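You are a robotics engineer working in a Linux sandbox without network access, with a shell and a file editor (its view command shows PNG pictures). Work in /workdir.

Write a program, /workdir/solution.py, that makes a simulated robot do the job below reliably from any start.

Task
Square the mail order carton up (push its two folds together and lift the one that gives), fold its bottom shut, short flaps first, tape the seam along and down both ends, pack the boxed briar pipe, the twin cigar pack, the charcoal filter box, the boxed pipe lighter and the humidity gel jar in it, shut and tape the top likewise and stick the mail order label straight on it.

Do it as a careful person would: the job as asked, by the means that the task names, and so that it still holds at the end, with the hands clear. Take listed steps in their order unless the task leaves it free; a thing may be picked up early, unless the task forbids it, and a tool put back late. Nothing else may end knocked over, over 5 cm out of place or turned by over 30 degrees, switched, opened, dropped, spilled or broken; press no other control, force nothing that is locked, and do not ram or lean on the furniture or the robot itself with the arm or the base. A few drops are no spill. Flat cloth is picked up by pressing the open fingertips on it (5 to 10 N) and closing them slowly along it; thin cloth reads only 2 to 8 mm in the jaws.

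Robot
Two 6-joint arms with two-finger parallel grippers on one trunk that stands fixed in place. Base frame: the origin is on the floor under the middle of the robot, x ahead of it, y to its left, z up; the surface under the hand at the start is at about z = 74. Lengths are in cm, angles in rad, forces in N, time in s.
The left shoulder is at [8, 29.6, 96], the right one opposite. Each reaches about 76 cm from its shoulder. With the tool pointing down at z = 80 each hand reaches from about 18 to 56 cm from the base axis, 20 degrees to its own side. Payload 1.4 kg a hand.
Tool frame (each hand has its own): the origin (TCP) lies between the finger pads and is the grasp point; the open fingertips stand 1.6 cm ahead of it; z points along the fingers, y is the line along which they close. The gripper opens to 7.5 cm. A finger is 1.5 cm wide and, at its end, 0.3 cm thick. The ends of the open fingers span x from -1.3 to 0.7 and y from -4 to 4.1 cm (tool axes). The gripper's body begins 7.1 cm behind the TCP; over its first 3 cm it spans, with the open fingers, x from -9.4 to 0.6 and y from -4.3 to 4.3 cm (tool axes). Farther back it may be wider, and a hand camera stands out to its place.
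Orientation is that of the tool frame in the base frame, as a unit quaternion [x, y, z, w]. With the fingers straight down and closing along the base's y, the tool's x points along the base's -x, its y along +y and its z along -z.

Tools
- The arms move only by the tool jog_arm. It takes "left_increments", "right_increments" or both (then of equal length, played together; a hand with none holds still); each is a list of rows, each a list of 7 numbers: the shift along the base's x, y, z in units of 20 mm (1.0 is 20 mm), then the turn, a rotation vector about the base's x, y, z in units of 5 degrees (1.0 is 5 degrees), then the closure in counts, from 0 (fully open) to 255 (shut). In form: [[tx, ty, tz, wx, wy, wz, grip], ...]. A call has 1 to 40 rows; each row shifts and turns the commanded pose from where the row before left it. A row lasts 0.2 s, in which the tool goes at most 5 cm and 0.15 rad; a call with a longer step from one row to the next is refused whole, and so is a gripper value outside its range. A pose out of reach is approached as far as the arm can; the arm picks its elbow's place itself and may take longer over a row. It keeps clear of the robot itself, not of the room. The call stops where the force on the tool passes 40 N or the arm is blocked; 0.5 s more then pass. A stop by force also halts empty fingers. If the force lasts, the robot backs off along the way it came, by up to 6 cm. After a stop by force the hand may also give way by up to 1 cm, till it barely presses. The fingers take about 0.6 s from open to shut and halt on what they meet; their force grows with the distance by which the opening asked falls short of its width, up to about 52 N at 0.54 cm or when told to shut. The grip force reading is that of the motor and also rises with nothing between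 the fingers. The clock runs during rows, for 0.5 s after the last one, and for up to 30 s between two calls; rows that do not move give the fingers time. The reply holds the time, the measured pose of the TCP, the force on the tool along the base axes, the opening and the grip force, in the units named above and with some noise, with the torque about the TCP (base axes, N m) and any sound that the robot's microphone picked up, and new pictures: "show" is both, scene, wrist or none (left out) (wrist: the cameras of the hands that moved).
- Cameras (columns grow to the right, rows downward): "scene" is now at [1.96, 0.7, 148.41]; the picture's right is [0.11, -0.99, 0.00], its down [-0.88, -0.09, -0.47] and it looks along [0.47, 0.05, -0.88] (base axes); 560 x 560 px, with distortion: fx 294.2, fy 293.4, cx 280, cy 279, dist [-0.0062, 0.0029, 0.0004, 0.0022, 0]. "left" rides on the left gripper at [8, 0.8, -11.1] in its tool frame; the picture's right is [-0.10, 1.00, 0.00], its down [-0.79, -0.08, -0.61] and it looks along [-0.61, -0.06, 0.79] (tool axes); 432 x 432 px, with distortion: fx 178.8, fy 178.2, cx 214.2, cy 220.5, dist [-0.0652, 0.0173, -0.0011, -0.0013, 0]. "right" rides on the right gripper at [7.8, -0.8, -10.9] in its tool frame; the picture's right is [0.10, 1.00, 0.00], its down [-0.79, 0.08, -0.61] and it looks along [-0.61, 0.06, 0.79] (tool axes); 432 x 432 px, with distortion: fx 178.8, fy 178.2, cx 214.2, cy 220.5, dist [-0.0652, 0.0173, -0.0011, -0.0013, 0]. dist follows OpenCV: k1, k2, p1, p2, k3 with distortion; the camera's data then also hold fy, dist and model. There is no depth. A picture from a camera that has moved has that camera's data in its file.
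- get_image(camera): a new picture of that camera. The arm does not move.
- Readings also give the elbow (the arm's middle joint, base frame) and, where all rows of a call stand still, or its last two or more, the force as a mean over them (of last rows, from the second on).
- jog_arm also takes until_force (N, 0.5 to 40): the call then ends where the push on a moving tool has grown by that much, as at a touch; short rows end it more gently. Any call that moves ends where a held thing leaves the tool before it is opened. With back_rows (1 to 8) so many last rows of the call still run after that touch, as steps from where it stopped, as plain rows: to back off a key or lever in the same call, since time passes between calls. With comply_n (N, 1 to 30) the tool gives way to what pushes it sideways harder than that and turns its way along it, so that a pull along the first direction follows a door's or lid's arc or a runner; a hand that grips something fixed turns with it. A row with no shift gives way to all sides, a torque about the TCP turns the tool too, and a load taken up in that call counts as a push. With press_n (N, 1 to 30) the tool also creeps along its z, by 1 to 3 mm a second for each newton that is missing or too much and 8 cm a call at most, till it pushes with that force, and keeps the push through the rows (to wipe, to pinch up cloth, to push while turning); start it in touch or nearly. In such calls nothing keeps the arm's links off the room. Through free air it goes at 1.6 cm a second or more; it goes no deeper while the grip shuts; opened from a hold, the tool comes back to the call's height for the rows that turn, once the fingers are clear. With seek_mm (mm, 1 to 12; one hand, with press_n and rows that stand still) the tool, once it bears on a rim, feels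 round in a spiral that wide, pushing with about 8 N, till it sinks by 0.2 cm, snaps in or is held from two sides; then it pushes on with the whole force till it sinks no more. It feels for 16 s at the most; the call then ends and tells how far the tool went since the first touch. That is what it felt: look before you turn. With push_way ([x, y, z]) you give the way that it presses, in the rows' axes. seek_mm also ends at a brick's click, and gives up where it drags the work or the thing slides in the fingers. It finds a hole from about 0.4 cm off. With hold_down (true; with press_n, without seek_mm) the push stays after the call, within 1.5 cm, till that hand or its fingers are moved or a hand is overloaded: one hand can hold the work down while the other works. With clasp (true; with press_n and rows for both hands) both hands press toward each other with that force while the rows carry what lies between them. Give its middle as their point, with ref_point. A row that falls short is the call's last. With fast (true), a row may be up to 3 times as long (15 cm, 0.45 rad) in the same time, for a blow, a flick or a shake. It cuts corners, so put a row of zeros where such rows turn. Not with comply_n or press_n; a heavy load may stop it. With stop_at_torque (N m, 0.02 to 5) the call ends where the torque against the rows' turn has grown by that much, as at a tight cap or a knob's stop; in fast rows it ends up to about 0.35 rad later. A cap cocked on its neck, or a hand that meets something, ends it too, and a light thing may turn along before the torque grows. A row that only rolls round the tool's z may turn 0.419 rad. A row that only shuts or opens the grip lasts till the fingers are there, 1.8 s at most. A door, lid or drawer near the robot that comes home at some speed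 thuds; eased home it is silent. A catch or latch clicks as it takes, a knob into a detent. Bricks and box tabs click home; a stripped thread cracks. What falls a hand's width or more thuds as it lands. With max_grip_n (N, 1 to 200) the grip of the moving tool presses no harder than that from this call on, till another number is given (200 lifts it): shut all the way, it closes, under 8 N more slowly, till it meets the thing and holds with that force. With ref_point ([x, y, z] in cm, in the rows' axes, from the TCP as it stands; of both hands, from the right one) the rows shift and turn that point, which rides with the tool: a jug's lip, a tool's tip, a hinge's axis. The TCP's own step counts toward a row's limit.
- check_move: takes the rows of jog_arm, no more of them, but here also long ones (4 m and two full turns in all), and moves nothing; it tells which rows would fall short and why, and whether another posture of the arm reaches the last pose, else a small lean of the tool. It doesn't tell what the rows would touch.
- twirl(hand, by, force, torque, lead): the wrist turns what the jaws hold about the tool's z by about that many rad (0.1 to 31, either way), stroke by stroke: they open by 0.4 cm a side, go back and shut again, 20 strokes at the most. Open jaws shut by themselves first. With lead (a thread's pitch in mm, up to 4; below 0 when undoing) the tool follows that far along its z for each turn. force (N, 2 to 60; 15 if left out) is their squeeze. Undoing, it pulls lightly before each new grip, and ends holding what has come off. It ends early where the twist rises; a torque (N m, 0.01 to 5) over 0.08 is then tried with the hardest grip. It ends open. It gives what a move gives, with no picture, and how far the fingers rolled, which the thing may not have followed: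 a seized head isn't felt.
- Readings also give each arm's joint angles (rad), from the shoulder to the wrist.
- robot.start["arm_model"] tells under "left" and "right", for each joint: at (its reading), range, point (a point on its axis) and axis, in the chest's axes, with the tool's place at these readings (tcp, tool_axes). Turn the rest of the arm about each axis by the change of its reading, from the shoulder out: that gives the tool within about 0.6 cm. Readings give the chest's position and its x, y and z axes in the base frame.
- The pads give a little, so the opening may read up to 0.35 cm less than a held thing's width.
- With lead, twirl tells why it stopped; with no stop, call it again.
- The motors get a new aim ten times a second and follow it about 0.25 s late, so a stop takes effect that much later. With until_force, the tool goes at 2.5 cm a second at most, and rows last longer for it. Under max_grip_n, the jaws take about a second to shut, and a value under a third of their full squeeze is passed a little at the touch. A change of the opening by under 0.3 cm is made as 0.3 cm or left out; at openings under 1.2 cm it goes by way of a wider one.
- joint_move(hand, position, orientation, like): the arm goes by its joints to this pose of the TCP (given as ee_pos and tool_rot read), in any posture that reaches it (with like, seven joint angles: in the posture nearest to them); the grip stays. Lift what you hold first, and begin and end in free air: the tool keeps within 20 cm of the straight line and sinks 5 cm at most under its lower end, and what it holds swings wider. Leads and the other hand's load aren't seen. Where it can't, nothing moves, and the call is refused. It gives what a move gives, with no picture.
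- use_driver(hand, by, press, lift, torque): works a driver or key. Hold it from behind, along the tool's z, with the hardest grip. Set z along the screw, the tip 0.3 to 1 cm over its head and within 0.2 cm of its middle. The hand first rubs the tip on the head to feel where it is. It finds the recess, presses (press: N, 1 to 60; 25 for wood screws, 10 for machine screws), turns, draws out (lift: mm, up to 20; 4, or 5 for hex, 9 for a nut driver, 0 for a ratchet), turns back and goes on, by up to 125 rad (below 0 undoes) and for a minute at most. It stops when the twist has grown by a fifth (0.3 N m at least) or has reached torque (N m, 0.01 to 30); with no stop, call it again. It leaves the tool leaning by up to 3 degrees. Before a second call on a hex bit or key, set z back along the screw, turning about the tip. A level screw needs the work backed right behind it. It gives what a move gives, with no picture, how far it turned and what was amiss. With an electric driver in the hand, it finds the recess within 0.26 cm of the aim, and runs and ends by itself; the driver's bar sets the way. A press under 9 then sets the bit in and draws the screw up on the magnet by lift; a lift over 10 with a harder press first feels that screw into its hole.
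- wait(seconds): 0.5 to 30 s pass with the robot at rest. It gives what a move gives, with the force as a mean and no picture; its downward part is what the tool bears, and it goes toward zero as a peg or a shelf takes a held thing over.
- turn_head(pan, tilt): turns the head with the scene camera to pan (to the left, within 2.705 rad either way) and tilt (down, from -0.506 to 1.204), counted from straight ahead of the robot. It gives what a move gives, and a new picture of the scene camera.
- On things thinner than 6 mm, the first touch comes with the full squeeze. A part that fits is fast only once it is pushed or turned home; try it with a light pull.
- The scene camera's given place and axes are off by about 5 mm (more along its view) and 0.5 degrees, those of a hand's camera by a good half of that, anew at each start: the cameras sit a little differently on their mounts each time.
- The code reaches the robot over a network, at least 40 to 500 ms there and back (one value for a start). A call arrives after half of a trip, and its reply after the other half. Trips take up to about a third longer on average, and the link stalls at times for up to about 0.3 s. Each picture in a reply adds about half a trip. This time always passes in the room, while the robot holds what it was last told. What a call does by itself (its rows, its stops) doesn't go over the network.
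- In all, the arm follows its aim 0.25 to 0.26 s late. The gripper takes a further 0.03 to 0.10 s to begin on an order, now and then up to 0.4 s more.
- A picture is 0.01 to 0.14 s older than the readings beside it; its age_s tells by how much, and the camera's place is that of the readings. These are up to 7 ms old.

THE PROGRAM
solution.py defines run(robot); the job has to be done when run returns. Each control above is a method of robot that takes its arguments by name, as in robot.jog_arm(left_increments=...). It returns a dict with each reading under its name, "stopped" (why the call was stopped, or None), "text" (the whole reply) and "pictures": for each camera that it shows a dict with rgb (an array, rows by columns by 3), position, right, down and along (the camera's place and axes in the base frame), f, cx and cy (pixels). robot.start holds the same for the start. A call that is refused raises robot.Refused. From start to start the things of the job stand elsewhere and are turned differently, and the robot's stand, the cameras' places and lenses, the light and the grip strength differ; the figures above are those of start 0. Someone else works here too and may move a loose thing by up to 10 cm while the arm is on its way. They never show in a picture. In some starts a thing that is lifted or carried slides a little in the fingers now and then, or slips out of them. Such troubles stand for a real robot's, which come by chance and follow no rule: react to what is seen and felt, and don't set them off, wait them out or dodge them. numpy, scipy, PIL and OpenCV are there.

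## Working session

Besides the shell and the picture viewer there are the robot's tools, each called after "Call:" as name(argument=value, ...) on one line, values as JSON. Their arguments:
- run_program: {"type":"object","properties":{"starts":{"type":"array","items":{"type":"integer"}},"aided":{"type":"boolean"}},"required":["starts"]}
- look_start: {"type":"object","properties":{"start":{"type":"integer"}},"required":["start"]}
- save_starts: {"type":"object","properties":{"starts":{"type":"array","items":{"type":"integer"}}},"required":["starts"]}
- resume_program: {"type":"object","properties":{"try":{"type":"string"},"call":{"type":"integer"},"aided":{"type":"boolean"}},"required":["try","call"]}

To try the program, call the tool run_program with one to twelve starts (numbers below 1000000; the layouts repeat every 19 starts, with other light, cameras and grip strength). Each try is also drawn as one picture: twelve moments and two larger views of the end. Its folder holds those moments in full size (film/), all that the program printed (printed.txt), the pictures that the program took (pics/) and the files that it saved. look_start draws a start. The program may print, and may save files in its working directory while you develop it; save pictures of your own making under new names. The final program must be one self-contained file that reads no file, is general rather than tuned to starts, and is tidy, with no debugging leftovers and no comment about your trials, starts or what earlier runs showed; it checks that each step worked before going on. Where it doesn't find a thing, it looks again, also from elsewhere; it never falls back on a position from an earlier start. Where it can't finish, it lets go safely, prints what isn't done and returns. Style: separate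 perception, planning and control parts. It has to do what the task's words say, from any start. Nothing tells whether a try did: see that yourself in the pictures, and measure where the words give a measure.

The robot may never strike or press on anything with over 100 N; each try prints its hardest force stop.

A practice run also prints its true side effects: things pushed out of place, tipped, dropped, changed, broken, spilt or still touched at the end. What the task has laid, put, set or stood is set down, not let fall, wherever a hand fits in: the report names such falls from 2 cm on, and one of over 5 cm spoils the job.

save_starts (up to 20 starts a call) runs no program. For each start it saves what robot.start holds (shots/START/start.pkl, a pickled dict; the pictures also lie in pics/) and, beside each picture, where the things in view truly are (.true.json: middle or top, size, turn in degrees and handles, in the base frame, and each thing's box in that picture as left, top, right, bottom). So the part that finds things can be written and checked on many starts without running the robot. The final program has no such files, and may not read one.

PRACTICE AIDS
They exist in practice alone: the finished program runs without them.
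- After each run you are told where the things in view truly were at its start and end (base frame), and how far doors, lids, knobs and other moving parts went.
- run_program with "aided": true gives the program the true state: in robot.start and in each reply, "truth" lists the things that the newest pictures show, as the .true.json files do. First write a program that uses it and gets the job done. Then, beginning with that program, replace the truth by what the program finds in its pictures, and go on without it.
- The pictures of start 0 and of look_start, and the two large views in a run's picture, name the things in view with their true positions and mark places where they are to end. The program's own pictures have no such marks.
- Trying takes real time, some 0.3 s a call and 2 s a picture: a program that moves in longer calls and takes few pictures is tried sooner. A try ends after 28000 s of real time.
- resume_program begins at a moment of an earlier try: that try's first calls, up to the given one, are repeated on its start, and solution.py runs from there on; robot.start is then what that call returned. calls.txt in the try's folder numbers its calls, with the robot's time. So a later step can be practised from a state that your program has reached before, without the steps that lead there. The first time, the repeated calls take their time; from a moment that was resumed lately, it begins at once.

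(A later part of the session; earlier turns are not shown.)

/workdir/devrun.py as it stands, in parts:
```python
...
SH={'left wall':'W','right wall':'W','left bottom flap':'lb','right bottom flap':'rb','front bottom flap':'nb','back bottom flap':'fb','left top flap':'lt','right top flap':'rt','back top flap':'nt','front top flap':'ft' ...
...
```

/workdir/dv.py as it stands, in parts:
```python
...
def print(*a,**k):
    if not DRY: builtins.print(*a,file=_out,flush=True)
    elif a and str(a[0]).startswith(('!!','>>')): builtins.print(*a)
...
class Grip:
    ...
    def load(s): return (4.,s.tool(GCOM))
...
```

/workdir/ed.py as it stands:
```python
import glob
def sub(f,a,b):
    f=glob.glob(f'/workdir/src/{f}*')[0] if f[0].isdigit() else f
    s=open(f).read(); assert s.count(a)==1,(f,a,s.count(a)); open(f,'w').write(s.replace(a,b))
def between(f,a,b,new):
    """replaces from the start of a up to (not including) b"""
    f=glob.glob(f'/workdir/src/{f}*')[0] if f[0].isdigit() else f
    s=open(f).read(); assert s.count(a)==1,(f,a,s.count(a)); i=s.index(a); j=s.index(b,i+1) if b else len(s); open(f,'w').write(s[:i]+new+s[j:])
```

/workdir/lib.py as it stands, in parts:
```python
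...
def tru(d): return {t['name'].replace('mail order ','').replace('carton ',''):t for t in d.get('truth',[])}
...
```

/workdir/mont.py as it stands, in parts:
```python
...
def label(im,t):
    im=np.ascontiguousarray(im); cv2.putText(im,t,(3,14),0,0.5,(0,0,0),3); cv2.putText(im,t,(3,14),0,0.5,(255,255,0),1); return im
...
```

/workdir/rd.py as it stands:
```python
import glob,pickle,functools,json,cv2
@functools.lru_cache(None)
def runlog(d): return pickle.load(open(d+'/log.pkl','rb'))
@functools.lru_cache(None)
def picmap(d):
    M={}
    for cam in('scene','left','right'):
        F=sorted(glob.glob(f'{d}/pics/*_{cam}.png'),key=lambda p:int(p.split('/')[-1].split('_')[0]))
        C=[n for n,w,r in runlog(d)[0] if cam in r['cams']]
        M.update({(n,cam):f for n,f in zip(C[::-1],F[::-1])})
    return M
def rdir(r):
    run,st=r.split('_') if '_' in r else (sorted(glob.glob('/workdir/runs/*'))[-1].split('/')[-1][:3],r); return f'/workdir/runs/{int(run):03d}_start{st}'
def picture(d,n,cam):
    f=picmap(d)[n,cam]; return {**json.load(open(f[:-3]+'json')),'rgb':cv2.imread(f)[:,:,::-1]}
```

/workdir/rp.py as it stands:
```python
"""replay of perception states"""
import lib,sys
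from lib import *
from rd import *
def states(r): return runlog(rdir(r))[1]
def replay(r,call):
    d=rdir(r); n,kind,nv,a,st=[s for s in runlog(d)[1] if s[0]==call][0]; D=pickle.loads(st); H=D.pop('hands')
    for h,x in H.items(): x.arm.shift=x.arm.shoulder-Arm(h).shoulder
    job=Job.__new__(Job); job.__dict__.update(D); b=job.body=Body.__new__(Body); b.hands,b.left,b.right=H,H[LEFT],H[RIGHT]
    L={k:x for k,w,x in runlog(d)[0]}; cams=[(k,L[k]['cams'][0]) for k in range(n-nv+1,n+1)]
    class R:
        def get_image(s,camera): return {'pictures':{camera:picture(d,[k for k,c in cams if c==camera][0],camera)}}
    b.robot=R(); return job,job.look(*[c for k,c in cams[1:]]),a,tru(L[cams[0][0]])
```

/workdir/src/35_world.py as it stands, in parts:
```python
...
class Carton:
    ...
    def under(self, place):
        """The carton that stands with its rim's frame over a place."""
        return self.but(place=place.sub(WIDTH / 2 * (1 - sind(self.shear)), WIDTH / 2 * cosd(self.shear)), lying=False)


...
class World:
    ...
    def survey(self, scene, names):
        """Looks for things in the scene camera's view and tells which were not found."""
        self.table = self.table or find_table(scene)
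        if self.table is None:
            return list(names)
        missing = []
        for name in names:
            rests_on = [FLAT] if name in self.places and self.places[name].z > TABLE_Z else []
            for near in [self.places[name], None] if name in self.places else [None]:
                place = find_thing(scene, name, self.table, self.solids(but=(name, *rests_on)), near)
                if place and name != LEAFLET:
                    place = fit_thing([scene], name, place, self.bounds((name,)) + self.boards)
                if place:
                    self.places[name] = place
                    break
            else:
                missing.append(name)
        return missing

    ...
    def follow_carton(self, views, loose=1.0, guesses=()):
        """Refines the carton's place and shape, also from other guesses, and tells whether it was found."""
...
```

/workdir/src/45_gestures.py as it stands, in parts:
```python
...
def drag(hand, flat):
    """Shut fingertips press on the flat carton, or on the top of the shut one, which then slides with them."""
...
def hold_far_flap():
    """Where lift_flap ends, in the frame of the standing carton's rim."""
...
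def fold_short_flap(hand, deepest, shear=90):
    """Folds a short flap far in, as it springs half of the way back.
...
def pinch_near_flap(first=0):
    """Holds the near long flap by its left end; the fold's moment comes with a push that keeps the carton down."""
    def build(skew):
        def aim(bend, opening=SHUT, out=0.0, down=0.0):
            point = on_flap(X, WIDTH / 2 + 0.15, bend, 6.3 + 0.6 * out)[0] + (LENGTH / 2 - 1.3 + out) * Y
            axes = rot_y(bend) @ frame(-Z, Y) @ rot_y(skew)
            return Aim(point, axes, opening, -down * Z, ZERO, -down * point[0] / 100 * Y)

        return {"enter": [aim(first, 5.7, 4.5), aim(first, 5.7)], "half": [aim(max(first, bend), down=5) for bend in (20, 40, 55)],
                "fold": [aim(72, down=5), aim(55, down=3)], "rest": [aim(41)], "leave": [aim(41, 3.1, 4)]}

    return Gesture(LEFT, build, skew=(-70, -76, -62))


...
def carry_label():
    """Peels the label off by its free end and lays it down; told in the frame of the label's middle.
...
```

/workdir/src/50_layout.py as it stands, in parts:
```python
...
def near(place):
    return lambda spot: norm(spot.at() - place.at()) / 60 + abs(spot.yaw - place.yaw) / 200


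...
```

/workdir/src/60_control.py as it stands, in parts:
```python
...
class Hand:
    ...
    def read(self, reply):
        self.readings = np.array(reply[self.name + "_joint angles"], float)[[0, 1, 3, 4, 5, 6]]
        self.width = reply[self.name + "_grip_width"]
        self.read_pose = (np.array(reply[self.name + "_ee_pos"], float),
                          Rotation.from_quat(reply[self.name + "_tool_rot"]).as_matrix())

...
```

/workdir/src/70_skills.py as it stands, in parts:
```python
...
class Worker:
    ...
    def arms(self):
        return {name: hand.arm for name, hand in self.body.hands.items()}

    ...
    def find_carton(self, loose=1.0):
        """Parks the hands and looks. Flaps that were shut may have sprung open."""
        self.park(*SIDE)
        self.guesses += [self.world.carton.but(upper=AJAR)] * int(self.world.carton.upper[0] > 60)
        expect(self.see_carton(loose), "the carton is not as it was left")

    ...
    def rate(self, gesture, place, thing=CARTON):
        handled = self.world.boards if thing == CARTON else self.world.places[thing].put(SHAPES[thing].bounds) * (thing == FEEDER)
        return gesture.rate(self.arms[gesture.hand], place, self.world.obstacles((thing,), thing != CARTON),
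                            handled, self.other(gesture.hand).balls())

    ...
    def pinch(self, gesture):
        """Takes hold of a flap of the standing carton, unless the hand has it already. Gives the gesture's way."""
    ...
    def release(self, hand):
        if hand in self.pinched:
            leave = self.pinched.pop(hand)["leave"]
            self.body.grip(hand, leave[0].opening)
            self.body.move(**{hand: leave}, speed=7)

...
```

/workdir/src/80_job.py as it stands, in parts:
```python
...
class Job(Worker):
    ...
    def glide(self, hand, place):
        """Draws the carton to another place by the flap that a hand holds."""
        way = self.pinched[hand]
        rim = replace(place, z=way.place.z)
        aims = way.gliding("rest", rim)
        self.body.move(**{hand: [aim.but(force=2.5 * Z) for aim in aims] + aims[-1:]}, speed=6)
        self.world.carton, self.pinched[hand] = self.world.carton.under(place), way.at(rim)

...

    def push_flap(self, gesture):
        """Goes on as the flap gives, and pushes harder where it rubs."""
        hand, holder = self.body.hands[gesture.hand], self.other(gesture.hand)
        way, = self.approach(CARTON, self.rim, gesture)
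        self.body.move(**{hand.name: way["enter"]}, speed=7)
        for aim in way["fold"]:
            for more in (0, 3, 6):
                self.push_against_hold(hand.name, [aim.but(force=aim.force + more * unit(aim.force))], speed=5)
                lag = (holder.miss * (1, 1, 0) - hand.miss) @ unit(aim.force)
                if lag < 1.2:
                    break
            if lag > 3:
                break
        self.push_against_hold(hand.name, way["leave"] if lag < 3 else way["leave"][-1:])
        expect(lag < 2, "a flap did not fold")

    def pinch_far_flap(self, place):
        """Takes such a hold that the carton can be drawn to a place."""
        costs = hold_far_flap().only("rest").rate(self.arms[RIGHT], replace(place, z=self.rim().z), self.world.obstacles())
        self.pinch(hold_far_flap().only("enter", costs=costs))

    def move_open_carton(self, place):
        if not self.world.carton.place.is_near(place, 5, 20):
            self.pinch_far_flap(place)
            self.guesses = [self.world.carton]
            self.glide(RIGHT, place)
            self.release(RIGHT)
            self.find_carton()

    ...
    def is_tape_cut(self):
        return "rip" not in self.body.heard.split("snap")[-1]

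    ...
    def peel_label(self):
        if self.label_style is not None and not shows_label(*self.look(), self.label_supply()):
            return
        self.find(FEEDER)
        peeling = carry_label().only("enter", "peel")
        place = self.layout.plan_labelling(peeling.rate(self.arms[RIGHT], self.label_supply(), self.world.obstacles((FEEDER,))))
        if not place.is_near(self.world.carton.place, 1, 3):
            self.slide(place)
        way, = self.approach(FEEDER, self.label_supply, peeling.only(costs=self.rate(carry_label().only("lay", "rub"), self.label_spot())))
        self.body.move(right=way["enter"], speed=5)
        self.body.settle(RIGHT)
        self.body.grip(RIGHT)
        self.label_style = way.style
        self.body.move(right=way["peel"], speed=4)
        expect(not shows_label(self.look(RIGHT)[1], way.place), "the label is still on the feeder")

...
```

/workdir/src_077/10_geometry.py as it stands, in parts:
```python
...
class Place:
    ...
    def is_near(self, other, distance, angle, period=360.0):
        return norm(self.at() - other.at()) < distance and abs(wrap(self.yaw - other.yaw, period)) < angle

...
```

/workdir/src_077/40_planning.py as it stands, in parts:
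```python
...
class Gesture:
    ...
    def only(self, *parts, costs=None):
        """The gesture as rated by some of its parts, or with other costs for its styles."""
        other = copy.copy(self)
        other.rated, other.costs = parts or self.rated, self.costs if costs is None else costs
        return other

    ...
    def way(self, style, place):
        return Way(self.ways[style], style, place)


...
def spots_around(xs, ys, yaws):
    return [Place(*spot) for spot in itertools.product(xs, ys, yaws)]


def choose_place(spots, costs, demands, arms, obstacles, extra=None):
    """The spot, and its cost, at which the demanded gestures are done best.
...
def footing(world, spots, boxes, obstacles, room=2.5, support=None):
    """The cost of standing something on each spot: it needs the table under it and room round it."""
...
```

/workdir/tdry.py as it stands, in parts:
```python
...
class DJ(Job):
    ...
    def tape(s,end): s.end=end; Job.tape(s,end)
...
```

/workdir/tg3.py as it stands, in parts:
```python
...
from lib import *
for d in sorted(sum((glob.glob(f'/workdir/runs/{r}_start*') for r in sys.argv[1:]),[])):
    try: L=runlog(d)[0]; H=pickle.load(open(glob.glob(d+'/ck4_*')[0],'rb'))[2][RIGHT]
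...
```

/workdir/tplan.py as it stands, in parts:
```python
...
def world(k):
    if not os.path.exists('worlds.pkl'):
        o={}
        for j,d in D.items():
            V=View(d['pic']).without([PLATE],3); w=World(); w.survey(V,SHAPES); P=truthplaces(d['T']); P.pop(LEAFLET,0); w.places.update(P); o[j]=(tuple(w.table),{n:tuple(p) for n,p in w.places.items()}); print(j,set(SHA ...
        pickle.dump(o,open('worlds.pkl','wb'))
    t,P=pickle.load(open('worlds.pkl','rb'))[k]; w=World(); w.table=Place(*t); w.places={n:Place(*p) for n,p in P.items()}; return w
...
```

```bash
cd /workdir && grep -h "plan hold_near" runs/077*/out.txt | awk '{print $5,$6}' | sort | uniq -c | tr '\n' ';'; echo; cat tdry.py; cat src/50_layout.py | sed -n 1,135p
```

```text
      7 0.0 -70;      4 0.0 -76;      1 0.1 -62;      2 0.1 -70;      3 0.1 -76;      1 0.3 -76;      1 0.4 -76;      1 0.5 -76;      1 0.6 -76;      1 0.9 -76;      1 1.0 -62;      1 1.2 -62;      1 1.4 -70;
"""offline dry run: perfect robot, no perception"""
import lib,sys,time,traceback
from tplan import *
from multiprocessing import Pool
lib.expect=lambda c,t:None
lib.HOPELESS=1e9; lib.fit_label=lib.shows_tape=lib.shows_label=lib.shows_inside=lambda *a:None
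class FB(Body):
    def __init__(s):
        r={}
        for h in SIDE:
            q=HOME[h]; p,R,_,_=Arm(h).chain(q); r.update({h+'_joint angles':np.insert(q,2,0),h+'_grip_width':7.5,h+'_ee_pos':p,h+'_tool_rot':Rotation.from_matrix(R).as_quat()})
        super().__init__(type('R',(),{'start':r})); s.n=0; s.o=[]
    def play(s,steps,**k):
        s.n+=len(steps); miss=0; gap=99; og=99; obs=s.job.world.obstacles(but=(FLAT,GUN,*GOODS))
        for st in steps:
            for h,(q,a) in st.items():
                H=s.hands[h]; H.wanted=H.readings=q; H.aim=a; H.width=a.opening; miss=max(miss,norm(H.miss))
            a,b=s.left.balls(),s.right.balls(); g=ball_gaps(a[0],b)-a[1]; who=g.argmin() if g.min()<gap else who; gap=min(gap,g.min()); og=min(og,*((gaps(c,obs)-r).min() for c,r in(a,b)))
        w=where()
        if miss>.3: s.o.append(f'{w}:miss{miss:.1f}')
        if gap<.3: s.o.append(f'{w}:arms{gap:.1f}#{who}')
        if og<.3 and 'peel' not in w: s.o.append(f'{w}:obs{og:.1f}')
def where():
    f=[f for f in traceback.extract_stack() if '80_job' in f.filename][-1]; return f'{f.name[:9]}{f.lineno}'
class DJ(Job):
    def __init__(s,k): s.body=FB(); s.body.job=s; s.world=world(k); s.world.confirm=lambda *a:True; s.layout=s.gun_rest=s.label_style=None; s.chosen,s.doubts={},collections.Counter(); s.used=set(); s.carried,s.pinched,s.guesses={},{},[]
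    def look(s,*a): return [None]*(1+len(a))
    def slide(s,p): s.body.o.append("slide(%.0f,%.0f,%.0f)"%tuple(p)); Job.slide(s,p)
    def stick_label(s): s.body.o.append(str(list(carry_label().styles[s.label_style].values()))); Job.stick_label(s)
    def fold_left_flap(s,e): e==TOP and s.lies_inside(JAR); Job.fold_left_flap(s,e)
    def find(s,*a): pass
    def sight(s,*a): pass
    def finger_span(s): return 0
    def get_ready(s): pass
    def see_carton(s,*a,**k): return True
    def draw_nearer(s,n):
        g,fr=s.layout.plan_rake(n); Job.draw_nearer(s,n); s.world.places[n]=Place(*fr.at(-5)[:2],s.world.places[n].yaw); s.body.o.append('rake')
    def mount_edge(s,w): s.body.move(right=w['first edge']+w['landing'])
    def tape(s,end): s.end=end; Job.tape(s,end)
    def hold_shut(s):
        s.note(place=s.world.carton.place.sub(yaw=-2)); p=Job.hold_shut(s); s.note(place=s.layout.taping[s.end]); return p
    def shift(s,n,g,p): s.body.o.append(n[0]+g.hand[0].upper()); Job.shift(s,n,g,p)
    def choose(s,g,p,t=CARTON):
        c=s.rate(g,p,t)
        if c.min()>LIM: s.body.o.append(f'{where()}{g.hand[0]}={c.min():.1f}')
        return c.argmin()
    def go(s,n,goal,opening=None):
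        try: Job.go(s,n,goal,opening)
        except Trouble: s.body.o.append(f'{where()}:NOROUTE{n[0]}'); s.body.swing({n:[goal]},opening)
LIM=float(sys.argv[2]) if len(sys.argv)>2 else 1.2
def one(k):
    j=DJ(k); t=time.time()
    quick=len(sys.argv)>3
    for i,F in enumerate(j.steps().values()):
        if quick and i==1: j.lay_out(); [j.world.places.pop(n) for n in GOODS]
        elif not(quick and 6<=i<=10): [f() for f in F]
    print(k,f'{time.time()-t:.0f}s',*('(%.0f,%.0f,%.0f)'%tuple(p) for L in[j.layout] for p in(L.opening,L.setting[BOTTOM],L.folding[BOTTOM],L.taping[BOTTOM],L.lying,L.setting[TOP],L.folding[TOP],L.taping[TOP])),' '.join(j.body.o),flush=True)
if __name__=='__main__':
    with Pool(2) as P: P.map(one,eval(sys.argv[1]),1)
# ======================================================================================
# Planning: the layout of the work
# ======================================================================================

BOTTOM, TOP = "bottom", "top"
CLOSED, AJAR = (90, 90, 90, 90), (37, 86, 44, 86)
OPENED_SHEAR = 48
# The carton slides into its taping place as its long flaps are pressed shut.
PRESSING_OFFSET = {BOTTOM: (2.2, -2.0, 6), TOP: (0.5, -0.8, 2)}
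DEEPEST_FOLD, SPRING_BACK = {BOTTOM: 140, TOP: 110}, 0.53
ORIGIN = Place(0, 0, 0, 0)
BLOCK = corners((-WIDTH / 2, WIDTH / 2), (-LENGTH / 2, LENGTH / 2), (0, WALL + FLAP))
LYING_BLOCK = corners((-WALL / 2 - FLAP, WALL / 2), (-LENGTH / 2, LENGTH / 2), (0, WIDTH))


def standing(place, end):
    """The square carton that stands with the given end up and open."""
    return Carton(place, lower=CLOSED if end == TOP else (0, 0, 0, 0))


@functools.lru_cache(maxsize=None)
def slot_grasp(name):
    """The left hand's grasps, each at the cost of fitting the hand into the carton at the good's slot."""
    gesture, carton = grasp(LEFT, name), standing(ORIGIN, TOP)
    balls, rooms = hand_balls(SIDE[LEFT], SHAPES[name].size[1] + 1), []
    for style in range(len(gesture.ways)):
        aims = gesture.way(style, ORIGIN.sub(*SLOTS[name]))["set"]
        rooms.append((gaps(np.array([aim.tcp + balls[:, :3] @ aim.axes.T for aim in aims]), carton.solids) - balls[:, 3]).min())
    return gesture.only(costs=gesture.costs + shortfall(np.array(rooms) + 0.3, 1.0))


def packing_grasp(name, arm, carton):
    """The grasps with which a good can be set into its slot, and for each how the good is turned there."""
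    gesture, slot = grasp(LEFT, name), carton.place.sub(*SLOTS[name])
    turns = np.unique([style["yaw"] for style in gesture.styles])
    costs = np.array([gesture.only("set").rate(arm, slot.sub(yaw=yaw), TRUNK, carton.solids) for yaw in turns])
    return gesture.only("enter", costs=costs.min(0) * (1 + 4 * (costs.min(0) > costs.min() + 1))), turns[costs.argmin(0)]


def flap_lift(carton):
    """The gesture that stands the lying carton up, its frame, and that frame's offset from the new place."""
    back, height = carton.height - WALL / 2, WIDTH * sind(carton.shear) + 1.5 * BOARD
    return lift_flap(back, height), carton.place.sub(left=-WIDTH * cosd(carton.shear)), WIDTH / 2 + 0.2 - back - height


def beside_tape_gun(gesture, arms, rim):
    """A gesture of the left hand, at the cost of staying clear of the gun's run. Arms that push need more room."""
    run, pressing = run_tape(), gesture is press_long_flaps()
    early = [("press", 1.0, ("enter", "first wall", "first half"))]
    late = [("enter", 2.5, ("second half",)), ("press", 4.5, ("second edge", "second wall", "cut", "leave"))]
    for part, margin, meanwhile in early if pressing else late:
        centres, radii = run.only(*meanwhile).swept(arms[RIGHT], rim, 0)
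        gesture = gesture.only("enter", costs=gesture.only(part).rate(arms[LEFT], rim, other=(centres, radii + margin * (radii > 0))))
    return gesture


def near(place):
    return lambda spot: norm(spot.at() - place.at()) / 60 + abs(spot.yaw - place.yaw) / 200


class Layout:
    """Where the carton is opened, set up, folded, taped and laid down, and the room that this takes."""

    def __init__(self, world, arms):
        self.world, self.arms = world, arms
        self.setting, self.folding, self.taping, self.berths, self.busy = {}, {}, {}, {}, []
        for end in (BOTTOM, TOP):
            rim = (0, 0, 0, standing(ORIGIN, end).height)
            gestures = [hold_far_flap().only("rest"), pinch_near_flap(), fold_short_flap(RIGHT, DEEPEST_FOLD[end]),
                        bridge_short_flaps(), draw_far_flap()]
            self.folding[end] = self.reserve([BLOCK], range(0, 31, 5), [(gesture, rim) for gesture in gestures])
            demands = [(hold_far_flap(), rim), (fold_short_flap(LEFT, DEEPEST_FOLD[end]), rim)]
            demands += [(slot_grasp(name).only("set"), slot) for name, slot in SLOTS.items() if end == TOP]
            self.setting[end] = self.reserve([BLOCK], range(-30, 31, 5), demands, bias=near(self.folding[end]))
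            before = (*PRESSING_OFFSET[end], rim[3])
            demands = [(pinch_near_flap().only("rest", "leave"), before), (press_long_flaps(), before),
                       *((run_tape(), np.add(rim, (0, 0, turned, 0))) for turned in (0, 5 if end == BOTTOM else 2))]
            demands += {BOTTOM: [(tongs(hand).only("enter"), ()) for hand in SIDE],
                        TOP: [(carry_label().only("lay", "rub"), np.add(rim, LABEL_SPOT))]}[end]
            blocks = [BLOCK, *ORIGIN.sub(*PRESSING_OFFSET[end]).put([BLOCK])]
            self.taping[end] = self.reserve(blocks, range(40, 59 if end == BOTTOM else 62, 3), demands, functools.partial(self.steadying, end), bias=self.crossing)
        lift = self.lift_to_setting(Carton(ORIGIN, lying=True, lower=CLOSED), TOP)
        demands = [(tongs(hand).only("lower", costs=tongs(hand).only("enter").rate(arms[hand], self.taping[BOTTOM])), ())
                   for hand in SIDE] + [(lift, ())]
        self.lying = self.reserve([LYING_BLOCK], range(-10, 41, 10), demands, bias=near(self.taping[BOTTOM].toward(self.setting[TOP], 0.5)))
        self.opening = self.reserve_for_opening(world.places[FLAT])
        for name in (CIGARS, PIPE):
            self.berths[name] = self.reserve_berth(name)

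    @property
    def packing_block(self):
        return self.setting[TOP].put([BLOCK])

    def crossing(self, spot):
        """The cost of a seam that points at the left arm, so that the tape gun ends its run there."""
        return 1.2 * shortfall(spot.local(self.arms[LEFT].shoulder)[0] + 4, 20)

    def steadying(self, end, spot):
        return beside_tape_gun(steady_carton(), self.arms, standing(spot.sub(yaw=-3), end).rim).costs.min()

    def room_for_goods(self, spots):
        return TABLE_SIZE[1] / 2 - self.world.table.local(np.array([spot.at() for spot in spots]))[:, 1]

    def reserve(self, blocks, yaws, demands, extra=None, support=None, bias=None):
        spots, obstacles = spots_around(np.arange(34, 52, 2), np.arange(-24, 13, 2), yaws), self.world.obstacles(but=(FLAT, *GOODS))
        costs = footing(self.world, spots, blocks, obstacles, support=support)
        for name in GOODS:
            costs += [0.15 * (gaps(self.world.places[name].at(), spot.put(blocks)) < 6) for spot in spots]
        costs += 0.5 * shortfall(self.room_for_goods(spots), 48)
        if bias:
            costs += [bias(spot) for spot in spots]
        place, _ = choose_place(spots, costs, demands, self.arms, obstacles, extra)
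        self.keep_clear(place.put(blocks), [(gesture, place.sub(*offset)) for gesture, offset in demands])
        return place

    def lift_to_setting(self, carton, end):
        """The lift of the lying carton, at the cost of setting it down in its place."""
        rim, obstacles = standing(self.setting[end], end).rim, self.world.obstacles(but=(FLAT, *GOODS))
        return flap_lift(carton)[0].only(costs=hold_far_flap().rate(self.arms[RIGHT], rim, obstacles))

    def reserve_for_opening(self, flat):
        lying = Carton(ORIGIN, lying=True, shear=OPENED_SHEAR)
        lift, (_, start, ahead) = self.lift_to_setting(lying, BOTTOM), flap_lift(lying)
        demands = [(push_fold(hand).only("enter", "brace", "crack", "open", "leave"), ()) for hand in SIDE] + [(lift, tuple(start))]
        sheet, back = SHAPES[FLAT].bounds, lying.height - WALL / 2
        obstacles, near_by = self.world.obstacles(but=(FLAT, *GOODS)), self.world.bounds(but=(FLAT, *GOODS))

        def on_the_way(spot):
            stations = [flat.toward(spot, part) for part in np.linspace(0, 1, 7)]
            costs = [np.max([drag(hand, True).rate(self.arms[hand], station, obstacles) for station in stations[::3]], 0) for hand in SIDE]
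            return np.min(costs, 1).sum() + 2 * shortfall(min(gaps(*station.put([filled(sheet, 1.5)]), near_by).min() for station in stations[1:]), 1.0)

        place = self.reserve(sheet, range(-30, 21, 5), demands, on_the_way, corners((-6, back), (-12, 12), (0,)), bias=near(flat))
        edge = corners((back - 6, back), (-LENGTH / 2, LENGTH), (3, 5))
        sweep = [place.sub(*start).toward(self.setting[BOTTOM].sub(ahead), part).put([edge])[0] for part in np.linspace(0.2, 1, 5)]
```

```bash
cd /workdir && export OMP_NUM_THREADS=1 && cat > e.py <<'E'
from ed import *
sub('45',"skew=(-70, -76, -62))","skew=(-76, -82, -70))")
sub('45','''"""Holds the near long flap by its left end; the fold's moment comes with a push that keeps the carton down."""''','''"""Holds the near long flap by its left end, with the fingers' backs out of the far flap's way.

    The fold's moment comes with a push that keeps the carton down.
    """''')
sub('/workdir/tdry.py',"    def tape(s,end)","    def is_tape_cut(s): return True\n    def tape(s,end)")
E
python3 e.py; sed -n 1,100p src/40_planning.py; time python3 tdry.py 'range(19)' 1.0 q
```

```text
# ======================================================================================
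# Planning: routes, styles and places
# ======================================================================================

DOABLE, HOPELESS = 2.0, 12.0


def shortfall(value, wanted):
    """0 where there is as much as wanted, 1 where there is none, and growing fast below that."""
    return np.maximum(1 - value / wanted, 0) ** 2


def ball_gaps(centres, other):
    """Distance of points from the nearest of the balls, which are given as centres and radii."""
    sizes = np.ceil(2 * other[1]) / 2
    return np.min([cKDTree(other[0][sizes == size]).query(centres, distance_upper_bound=size + 12)[0] - size
                   for size in np.unique(sizes)], 0).clip(max=12)


def plan_route(arm, start, goal, opening, cargo, obstacles, other):
    """Postures that lead from start to goal clear of everything, or None."""
    def room(joints):
        centres, radii = arm.balls(joints, opening, cargo)
        return (np.min([gaps(centres, obstacles), centres[..., 2] - TABLE_Z, ball_gaps(centres, other) - 2], 0) - radii).min(-1)

    ends = np.array([start, goal])
    end_room = room(ends)

    def free(joints):
        away = np.abs(joints[:, None] - ends).max(-1)
        return room(joints) > np.minimum((end_room + 3 * away).min(-1) - 0.4, 1.8)

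    def passable(first, second):
        return free(np.linspace(first, second, int(np.abs(second - first).max() / 0.04) + 2)).all()

    if passable(start, goal):
        return [goal]
    chance = np.random.default_rng(0)
    seeds = start + np.clip(chance.uniform(-0.4, 1.4, (260, 1)), 0, 1) * (goal - start)
    seeds += chance.normal(0, (0.3, 0.3, 0.3, 0.5, 0.4, 0.5), (260, 6)) * chance.uniform(0.1, 1.3, (260, 1))
    seeds[:, 1] -= chance.uniform(0, 0.4, 260)
    tcps, axes, _, _ = arm.chain(ends)
    escapes = [arm.reach(Aim(tcp + up * Z - back * tool[:, 2], tool, ref=ZERO))
               for tcp, tool in zip(tcps, axes) for up, back in ((4, 0), (9, 0), (0, 5), (6, 6), (14, 4))]
    nodes = np.clip(np.vstack([escapes, seeds]), arm.low + 0.03, arm.high - 0.03)
    nodes = np.vstack([ends, nodes[free(nodes)][:90]])
    lengths = cdist(nodes, nodes, "minkowski", p=2, w=(6, 6, 4, 1, 1, 0.7)) ** 1.15
    for _ in range(300):
        distances, before = dijkstra(lengths, indices=1, return_predecessors=True)
        if np.isinf(distances[0]):
            break
        path = [0]
        while path[-1] != 1:
            path.append(before[path[-1]])
        blocked = [(i, j) for i, j in zip(path, path[1:]) if not passable(nodes[i], nodes[j])]
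        if not blocked:
            return list(nodes[path[1:]])
        for i, j in blocked:
            lengths[i, j] = lengths[j, i] = 0
    return None


class Way(dict):
    """A gesture's aims by part, in one style and at one place."""

    def __init__(self, parts, style, place):
        super().__init__({part: [aim.put(place) for aim in aims] for part, aims in parts.items()})
        self.parts, self.style, self.place = parts, style, place

    def at(self, place):
        return Way(self.parts, self.style, place)

    def gliding(self, part, place):
        """The last aim of a part, as it rides with the thing to another place."""
        return [self.parts[part][-1].put(self.place.toward(place, share)) for share in np.linspace(0, 1, 5)]


class Gesture:
    """What one hand does to a thing, told in the thing's frame, in each of several styles.

    build(**style) gives the gesture's parts as {name: [aims]}. Of the values that a
    choice may take, the earlier ones are preferred.
    """

    def __init__(self, hand, build, cargo=(), **choices):
        self.hand, self.name, self.cargo = hand, build.__qualname__, cargo
        self.styles = [dict(zip(choices, values)) for values in itertools.product(*choices.values())]
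        self.costs = np.array([0.03 * sum(ranks) for ranks in itertools.product(*(range(len(c)) for c in choices.values()))])
        self.ways = [build(**style) for style in self.styles]
        self.rated = list(self.ways[0])

    def only(self, *parts, costs=None):
        """The gesture as rated by some of its parts, or with other costs for its styles."""
        other = copy.copy(self)
        other.rated, other.costs = parts or self.rated, self.costs if costs is None else costs
        return other

    def in_style(self, style):
        return self.only(costs=np.where(np.arange(len(self.ways)) == style, 0, np.inf))

1 34s (50,-4,-5) (34,-16,-5) (36,-16,5) (42,-16,55) (42,-4,30) (34,0,15) (40,-18,5) (44,-16,46) peel_labe398r=1.1 [0, 30, 0]
0 38s (42,4,0) (34,-14,0) (34,-14,10) (40,-18,55) (42,-4,30) (34,0,20) (44,-10,15) (44,-16,46) tR peel_labe398r=1.2 [25, 30, 0]
2 36s (46,8,-10) (44,-8,5) (44,-12,5) (50,-10,52) (50,-8,10) (42,10,5) (46,-14,10) (50,-10,61) pinch_far206r=2.0 tR hold_shut281l=1.6 peel_labe398r=1.2 [38, 30, 0] tR
3 33s (46,8,-10) (38,-12,0) (38,-12,10) (42,-10,58) (44,-4,30) (34,2,10) (44,-16,10) (48,-8,61) tR slide(42,-12,55) peel_labe398r=1.1 [0, 30, 0] tR
5 29s (50,-6,0) (42,-6,5) (42,-14,5) (48,-10,55) (50,-4,20) (40,10,5) (44,-10,15) (48,-8,61) tR peel_labe398r=1.3 [25, 30, 0] tR
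4 42s (42,10,0) (34,-14,0) (34,-14,5) (42,-12,58) (40,-4,30) (34,2,0) (42,-14,10) (44,-14,46) roll_tape295:obs-0.1 peel_labe398r=1.4 [12, 38, 0]
6 30s (44,4,20) (40,-10,0) (40,-16,5) (44,-12,58) (50,-2,30) (40,4,-5) (42,-14,10) (48,-8,61) tR peel_labe398r=1.2 [38, 30, 0] tR
7 33s (42,6,20) (38,-12,0) (38,-12,10) (44,-12,58) (46,-4,30) (36,4,10) (42,-12,15) (48,-8,61) tR peel_labe398r=1.2 [38, 30, 0] tR
8 31s (46,8,-10) (38,-12,0) (40,-16,5) (44,-12,58) (48,0,30) (40,8,0) (44,-16,10) (48,-10,61) tR peel_labe398r=1.2 [38, 30, 0] tR
10 27s (46,-6,0) (44,-10,5) (42,-20,0) (48,-12,55) (50,-2,-10) (46,4,0) (44,-20,5) (48,-10,58) pinch_far206r=5.2 tR peel_labe398r=1.2 [25, 30, 0] tR
9 47s (40,12,5) (34,-10,5) (34,-10,15) (42,-12,58) (40,-4,30) (34,2,15) (42,-12,15) (46,-12,49) tR peel_labe398r=1.4 [38, 38, 0]
12 35s (46,0,-10) (34,-14,0) (36,-16,5) (42,-10,58) (42,-6,30) (34,0,20) (40,-14,10) (42,-18,40) tape342:obs0.3 peel_labe398r=1.3 [12, 38, 0]
11 44s (46,10,-5) (34,-12,0) (34,-12,10) (42,-12,58) (40,-4,30) (34,2,10) (40,-14,10) (48,-8,61) tR peel_labe398r=1.2 [38, 30, 0] tR
14 28s (48,4,-5) (40,-10,0) (40,-20,0) (46,-10,58) (50,-2,30) (40,2,-5) (42,-14,10) (48,-8,61) tR peel_labe398r=1.2 [38, 30, 0] tR
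13 33s (46,8,-5) (34,-14,0) (34,-14,10) (42,-12,58) (40,-4,30) (34,2,5) (40,-18,5) (46,-10,55) peel_labe398r=1.4 [38, 38, 0]
15 26s (46,-6,0) (44,-8,5) (42,-20,0) (48,-12,55) (50,-10,10) (46,6,5) (44,-20,5) (48,-10,61) pinch_far206r=2.9 tR peel_labe398r=1.2 [38, 30, 0]
16 39s (44,-4,10) (36,-14,0) (38,-14,10) (42,-14,52) (44,-6,20) (38,4,-5) (44,-16,10) (46,-14,52) peel_labe398r=1.0 [12, 30, 0]
18 31s (40,2,20) (36,-14,0) (36,-16,5) (42,-12,58) (44,-10,20) (36,4,10) (44,-16,10) (48,-8,61) tR peel_labe398r=1.2 [38, 30, 0] tR
17 53s (48,-4,-30) (34,-16,-5) (36,-16,5) (42,-8,58) (38,-6,30) (34,0,-5) (36,-16,5) (48,-4,61) roll_tape295:obs0.3 slide(42,-8,100) peel_labe398r=1.7 [12, 38, 180]
real	5m39.138s
user	10m44.624s
sys	0m16.233s
```

```bash
cd /workdir && cat > tl.py <<'E'
import sys,glob,re
from rd import *
from lib import *
from devrun import SH
for d in sorted(sum((glob.glob(f'/workdir/runs/{r}_start*') for r in sys.argv[1:]),[])):
    try: L=runlog(d)[0]
    except Exception: continue
    txt=open(d+'/out.txt').read()
    PL={int(m[1]):m[2] for m in re.finditer(r'(\d+) +plan push_flap\d+ l (\S+)',txt)}; PF={int(m[1]):m[2] for m in re.finditer(r'(\d+) +plan pinch_far_\d+ r (.*)',txt)}
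    A={};cur=None;out=[]
    for n,w,r in L:
        T=tru(r); A.update({k:T[m]['now'] for m,k in SH.items() if m in T}); pf=PF.get(n) or (pf if n>min(PF,default=1e9) else '')
        e='t' if A.get('fb',0)>60 else 'b'
        if n in PL: cur=[f'{n}[{pf}]{PL[n]}']
        elif cur and w.startswith('push_flap') and '/' not in w:
            cur.append('%.0f/%.0f/%.0f:%.0f'%(A['W'],A.get('n'+e,0),A['f'+e],A['l'+e]))
            if A['l'+e]>30 or len(cur)>7: out.append(' '.join(cur)); cur=None
    print(d.split('/')[-1].replace('start',''),'\n      '.join(out))
E
python3 tl.py 077
```

```text
077_21 144[2.0 20 -63 88]0.7 62/0/1:0 84/0/0:7 87/0/0:18 89/0/0:26 89/0/0:54
      378[0.5 20 -45 84]0.1 88/0/4:-2 88/0/4:2 88/0/4:2 88/0/4:2 88/0/4:2 88/0/4:2 88/0/4:2
      402[0.5 20 -45 84]0.0 88/0/1:2 88/0/1:5 88/0/1:17 88/0/1:27 88/0/0:48
077_22 85[0.0 20 -45 92]0.0 64/0/-2:-0 84/0/-2:8 86/0/-2:18 87/0/-2:29 88/0/-2:55
      320[0.0 20 -35 92]0.0 90/0/-2:-1 90/0/-2:6 90/0/-2:17 90/0/-2:30 90/0/-2:55
077_23 129[0.0 20 -35 92]0.0 63/0/-2:0 84/0/-2:6 86/0/-2:18 87/0/-2:27 88/0/-2:52
      450[0.0 20 -35 92]0.0 88/1/-2:-1 88/1/-2:3 88/1/-2:15 88/1/-2:28 88/1/-2:48
077_25 
077_27 149[0.0 20 -45 92]0.0 63/0/-2:0 85/0/-2:8 86/0/-2:19 88/0/-3:28 88/0/-2:52
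077_29 206[1.5 20 -55 88]0.5 60/0/1:0 86/0/1:8 87/0/1:20 88/0/1:26 89/0/1:55
      473[0.7 20 -45 84]0.3 90/0/2:26 90/0/2:26 90/0/2:26 90/0/2:30 90/0/3:56
077_31 124[0.0 20 -35 92]0.0 64/0/-2:0 85/0/-2:8 87/0/-2:18 88/0/-3:26 89/0/-3:53
      343[0.0 20 -35 92]0.0 88/1/-2:-1 88/1/-2:5 88/1/-2:16 88/1/-2:27 88/1/-3:52
077_32 93[0.0 20 -35 92]0.1 64/0/-2:0 85/-0/-2:7 87/-0/-2:18 87/-0/-2:32
      371[0.0 20 -35 92]0.0 88/0/-2:-1 88/0/-2:5 88/0/-2:17 88/0/-2:35
077_34 132[5.9 20 -55 88]6.6 67/0/4:0 86/0/3:2 93/0/3:2 95/0/3:2 96/0/3:2 96/0/3:2 107/0/1:4
      155[3.5 20 -63 88]8.5 72/0/1:-0 82/0/0:8 88/0/1:8 89/0/1:7 90/0/1:7 91/0/1:7 91/0/0:39
      391[0.1 20 -55 92]0.0 89/1/-2:-2 89/1/-2:5 89/1/-2:16 89/1/-2:31
077_35 140[0.0 20 -35 92]0.0 65/0/-2:0 85/0/-2:7 87/0/-2:17 88/0/-2:26 88/0/-2:53
      387[0.0 20 -35 92]0.0 89/1/-1:-1 89/1/-2:4 89/1/-2:17 89/1/-2:32
077_36 182[0.2 20 -35 92]0.0 66/0/-2:0 86/0/-2:7 87/0/-2:18 88/0/-2:27 89/0/-2:53
077_37 120[0.0 20 -35 92]0.0 65/0/-2:0 86/0/-2:8 87/0/-2:22 87/0/-2:32
      368[0.0 20 -35 92]0.0 88/1/-2:-1 88/1/-2:4 88/1/-1:16 88/1/-1:32
```

```bash
cd /workdir && sed -n 100,195p src/40_planning.py; sed -n '/def plan_labelling/,/^    def plan_[a-k]/p' src/50_layout.py | head -30; grep -n "def " src/50_layout.py | tail -16; ./lg.sh 34 118 132 077 | cut -c1-140
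```

```text
    def table(self, name, styles):
        return np.array([[getattr(aim, name) for part in self.rated for aim in self.ways[k][part]] for k in styles])

    def postures(self, arm, places, styles):
        """Joint angles and the cost of reaching them, by place and style."""
        turns = rot_z(np.array([place.yaw for place in places]))[:, None, None]
        origins = np.array([(place.x, place.y, place.z) for place in places])[:, None, None]
        tcps = (turns @ self.table("tcp", styles)[..., None])[..., 0] + origins
        joints, margins = arm.posture(tcps, turns @ self.table("axes", styles))
        slack = 0.43 * (joints[..., 2] - 0.24) ** 2
        return joints, shortfall(np.minimum(margins, slack).min(-1) + 0.05, 0.22)

    def rate(self, arm, place, obstacles=(), handled=(), other=None):
        """The cost of each style. The fingers may touch the table and what is handled, which yields once pushed."""
        styles = np.flatnonzero(np.isfinite(self.costs))
        joints, reach = (values[0] for values in self.postures(arm, [place], styles))
        best = np.argsort(reach + self.costs[styles])[:120]
        styles, joints, costs = styles[best], joints[best], np.full(len(self.ways), np.inf)
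        opening, forces = self.table("opening", styles[:1]).max(), self.table("force", styles) @ rot_z(place.yaw).T
        centres, radii = arm.balls(joints, opening, self.cargo)
        points, = place.put([self.table("point", styles)])
        near = np.minimum(gaps(centres, handled), centres[..., 2] - TABLE_Z) - radii
        near[norm(centres - points[:, :, None]) < 3.5 + opening / 4] = 9
        near[np.cumsum(norm(forces), 1) > 0] = 9
        costs[styles] = (self.costs[styles] + reach[best] + shortfall(near.min((1, 2)) + 0.6, 1.6)
                         + shortfall((gaps(centres, obstacles) - radii).min((1, 2)), 2.0))
        told = arm.balls(joints + arm.strain(joints, points, forces), opening, self.cargo)[0] if forces.any() else centres
        costs[styles] += shortfall((gaps(told, TRUNK[:1]) - radii).min((1, 2)) + 0.3, 1.0)
        if other is not None:
            costs[styles] += shortfall((ball_gaps(centres, other) - radii).min((1, 2)) + 0.5, 3.0)
        return costs

    def swept(self, arm, place, style):
        """Centres and radii of the balls of all rated postures."""
        centres, radii = arm.balls(self.postures(arm, [place], [style])[0][0, 0], SHUT, self.cargo)
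        return centres.reshape(-1, 3), np.tile(radii, len(centres))

    def way(self, style, place):
        return Way(self.ways[style], style, place)


def side_by_side(left, right, arms, places):
    """A gesture of each hand, at the costs of doing both together at all of the places."""
    def partner(style):
        gesture = right
        for place in places:
            gesture = gesture.only(costs=gesture.rate(arms[RIGHT], place, other=left.swept(arms[LEFT], place, style)))
        return gesture

    for place in places:
        left = left.only(costs=left.rate(arms[LEFT], place))
    costs = np.full(len(left.costs), np.inf)
    for style in np.argsort(left.costs)[:16]:
        costs[style] = left.costs[style] + partner(style).costs.min()
    return left.only(costs=costs), partner(costs.argmin())


def spots_around(xs, ys, yaws):
    return [Place(*spot) for spot in itertools.product(xs, ys, yaws)]


def choose_place(spots, costs, demands, arms, obstacles, extra=None):
    """The spot, and its cost, at which the demanded gestures are done best.

    Each demand is a gesture and the offset of its frame from the spot; extra(spot) is a further cost.
    """
    likely = np.flatnonzero(costs < costs.min() + 3)
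    rough = costs[likely]
    for gesture, offset in demands:
        styles = np.argsort(gesture.costs)[:72]
        reach = gesture.postures(arms[gesture.hand], [spots[k].sub(*offset) for k in likely], styles)[1]
        rough = rough + (reach + gesture.costs[styles]).min(1)
    best = np.inf, likely[0]
    for rank in np.argsort(rough)[:600]:
        k, cost = likely[rank], costs[likely[rank]]
        if rough[rank] > best[0] - 0.03:
            break
        for gesture, offset in demands:
            if cost < best[0]:
                cost += gesture.rate(arms[gesture.hand], spots[k].sub(*offset), obstacles).min()
        best = min(best, (cost + (extra(spots[k]) if extra and cost < best[0] else 0), k))
    return spots[best[1]], best[0]


def footing(world, spots, boxes, obstacles, room=2.5, support=None):
    """The cost of standing something on each spot: it needs the table under it and room round it."""
    def everywhere(points):
        return points @ rot_z(np.array([spot.yaw for spot in spots])).swapaxes(1, 2) + [[(s.x, s.y, s.z)] for s in spots]

    points = filled(boxes, 4.0)
    feet = np.vstack(boxes) if support is None else support
    return (3 * shortfall(world.room_on_table(everywhere(feet)).min(1) + 1, 3.0)
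            + 3 * shortfall(gaps(everywhere(points), obstacles).min(1), room))


    def plan_labelling(self, peeling):
        """The carton's place for being labelled, if the ways to hold the label have the given costs."""
        carton, obstacles = self.world.carton, self.world.obstacles()
        laying, offset = carry_label().only("lay", "rub", costs=peeling), np.add(LABEL_SPOT, (0, 0, 0, carton.height))
        spots = spots_around(np.arange(34, 52, 2), np.arange(-30, 13, 2), range(30, 106, 5))
        costs = footing(self.world, spots, [BLOCK], obstacles) + [near(carton.place)(spot) for spot in spots]
        demands = [(laying, offset)] + [(drag(hand, False).only(costs=drag(hand, False).rate(self.arms[hand], carton.rim)),
                                         (0, 0, 0, carton.height)) for hand in SIDE]
        spot, cost = choose_place(spots, costs, demands, self.arms, obstacles)
        return spot if cost + 0.4 < laying.rate(self.arms[RIGHT], carton.place.sub(*offset), obstacles).min() else carton.place

    def plan_gun_turn(self):
121:    def reserve_for_opening(self, flat):
128:        def on_the_way(spot):
139:    def keep_clear(self, boxes, gestures=()):
147:    def staging_spots(self, name):
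151:    def reserve_berth(self, name):
158:    def hindrance(self, name, spots):
165:    def grasp_for_packing(self, name):
168:    def is_aside(self, name):
171:    def is_handy(self, name):
176:    def plan_shift(self, name, gesture, spots, costs, next_gesture, slack=DOABLE, reserved=()):
189:    def plan_staging(self, name):
200:    def plan_handover(self, name):
208:    def is_in_reach(self, name):
212:    def plan_rake(self, name):
226:    def plan_labelling(self, peeling):
237:    def plan_gun_turn(self):
## 34
118 stand_up148 R(-0.3,0.0,-0.4) 
119 stand_up149 R(-0.4,0.0,-0.4)w2.08 fb-4 
120 stand_up150 R(-0.1,0.1,-0.5)w0.28 
121 stand_up157 R(0.1,0.0,-0.6) W64 
122 stand_up159 R(0.4,-0.5,0.1) fb6 
123 stand_up163 R(0.5,-0.2,0.3) W68 
124 stand_up163 R(-0.3,-0.4,0.3) 
125 stand_up167/release214 R(0.0,-0.2,0.2)w3.98 fb1 
126 stand_up167/release215 R(-0.1,0.1,-0.0) 
128 SEE 1 (47.2,-1.4,2.6) s65 [-2 -2 2 0] e(0.1,0.2,0.1)0.3
128 plan pinch_far_203 r 5.9 20 -55 88
130 SEE 1 (47.2,-1.4,2.5) s66 [-2 -1 2 0] e(0.1,0.1,0.1)0.3
131 pinch_far_203/pinch206 R(0.1,0.2,0.4) 
132 pinch_far_203/pinch207 R(0.1,-0.0,0.2)w0.28 fb4 
132 plan push_flap187 l 6.6 8 0
```

```bash
cd /workdir && export OMP_NUM_THREADS=1 && cat > e.py <<'E'
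from ed import *
between('50',"    def plan_labelling","    def plan_gun_turn",'''    def better_place(self, yaws, gestures, offset, movers):
        """A place that suits gestures at an offset from the rim so much better that it pays to move the carton; or None."""
        carton, obstacles = self.world.carton, self.world.obstacles()
        rim = np.array([0, 0, 0, carton.height])
        spots = spots_around(np.arange(34, 52, 2), np.arange(-30, 13, 2), yaws)
        costs = footing(self.world, spots, [BLOCK], obstacles) + [near(carton.place)(spot) for spot in spots]
        demands = [(gesture, rim + offset) for gesture in gestures]
        demands += [(mover.only(costs=mover.rate(self.arms[mover.hand], carton.rim)), rim) for mover in movers]
        spot, cost = choose_place(spots, costs, demands, self.arms, obstacles)
        staying = sum(gesture.rate(self.arms[gesture.hand], carton.rim.sub(*offset), obstacles).min() for gesture in gestures)
        return spot if cost + 0.4 < staying else None

    def hold_for_gliding(self, place, upright=False):
        """A hold on the far flap by which the carton can be drawn to a place."""
        hold, rim = hold_far_flap(), replace(place, z=self.world.carton.rim.z)
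        costs = hold.only("rest").rate(self.arms[RIGHT], rim, self.world.obstacles())
        return hold.only("enter", costs=costs + [3 * upright * (style["last_dip"] < 86) for style in hold.styles])

    def plan_squaring(self, end):
        """The first short flap gets past the held flap only if that stands upright."""
        gestures = self.hold_for_gliding(self.folding[end], upright=True), fold_short_flap(LEFT, DEEPEST_FOLD[end])
        return self.better_place(range(-20, 31, 5), gestures, (0, 0, 0, 0), [hold_far_flap().only("rest")])

    def plan_labelling(self, peeling):
        """`peeling` are the costs of the ways to hold the label."""
        laying = carry_label().only("lay", "rub", costs=peeling)
        return self.better_place(range(30, 106, 5), [laying], LABEL_SPOT, [drag(hand, False) for hand in SIDE])

''')
between('80',"    def pinch_far_flap","        self.guesses = [self.world.carton]\n        self.push_flap(fold_short",'''    def move_open_carton(self, place, leeway=5):
        if place and not self.world.carton.place.is_near(place, leeway, 4 * leeway):
            self.pinch(self.layout.hold_for_gliding(place))
            self.guesses = [self.world.carton]
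            self.glide(RIGHT, place)
            self.release(RIGHT)
            self.find_carton()

    def fold_left_flap(self, end):
        """The first flap also holds the walls square."""
        place = self.layout.folding[end]
        self.move_open_carton(self.layout.plan_squaring(end), leeway=0)
        self.pinch(self.layout.hold_for_gliding(place, upright=True))
''')
sub('80',"        if not place.is_near(self.world.carton.place, 1, 3):\n","        if place:\n")
E
python3 e.py; cat > t.py <<'E'
from rp import *
for r,c,end in(('077_34',128,BOTTOM),('077_21',375,TOP),('077_21',140,BOTTOM),('077_29',470,TOP),('077_29',202,BOTTOM),('077_22',82,BOTTOM),('077_36',179,BOTTOM),('077_34',388,TOP)):
    c=max(s[0] for s in states(r) if s[0]<=c and s[1]=='carton')
    job,views,a,T=replay(r,c); w=job.world; w.follow_carton(views,*a); L=pickle.load(open(glob.glob(rdir(r)+'/ck3_*')[0],'rb'))[1]['layout']; L.world=w; job.layout=L
    def show():
        g=L.hold_for_gliding(L.folding[end],True); k=job.rate(g,job.rim()); return np.round([*job.rim()]),round(k.min(),1),list(g.styles[k.argmin()].values()),round(job.rate(fold_short_flap(LEFT,DEEPEST_FOLD[end]),job.rim()).min(),1)
    p=L.plan_squaring(end); print(r,c,*show(),end=' -> ')
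    if p: k=job.rate(L.hold_for_gliding(p),job.rim()).min(); w.carton=w.carton.under(p); print(*show(),'move',round(k,1),end='')
    print()
E
python3 t.py
```

```text
077_34 128 [47. -5.  3.] 5.9 [20, -55, 88] 4.8 -> [42. -8.  0.] 0.5 [20, -45, 88] 0.5 move 3.7
077_21 374 [41. 10.  5.] 0.6 [20, -45, 88] 0.1 -> 
077_21 140 [44. -8.  4.] 2.0 [20, -63, 88] 0.4 -> [42. -4.  5.] 0.5 [20, -63, 92] 0.4 move 1.7
077_29 469 [46.  4.  1.] 1.8 [20, -55, 88] 0.3 -> [44. -6. -5.] 0.0 [20, -35, 92] 0.0 move 0.1
077_29 202 [43. -8.  4.] 1.5 [20, -55, 88] 0.4 -> 
077_22 81 [36. -7.  5.] 0.0 [20, -45, 92] 0.0 -> 
077_36 178 [ 34. -12.   5.] 0.2 [20, -35, 92] 0.0 -> 
077_34 387 [44.  5.  1.] 0.1 [20, -55, 92] 0.0 -> 
```

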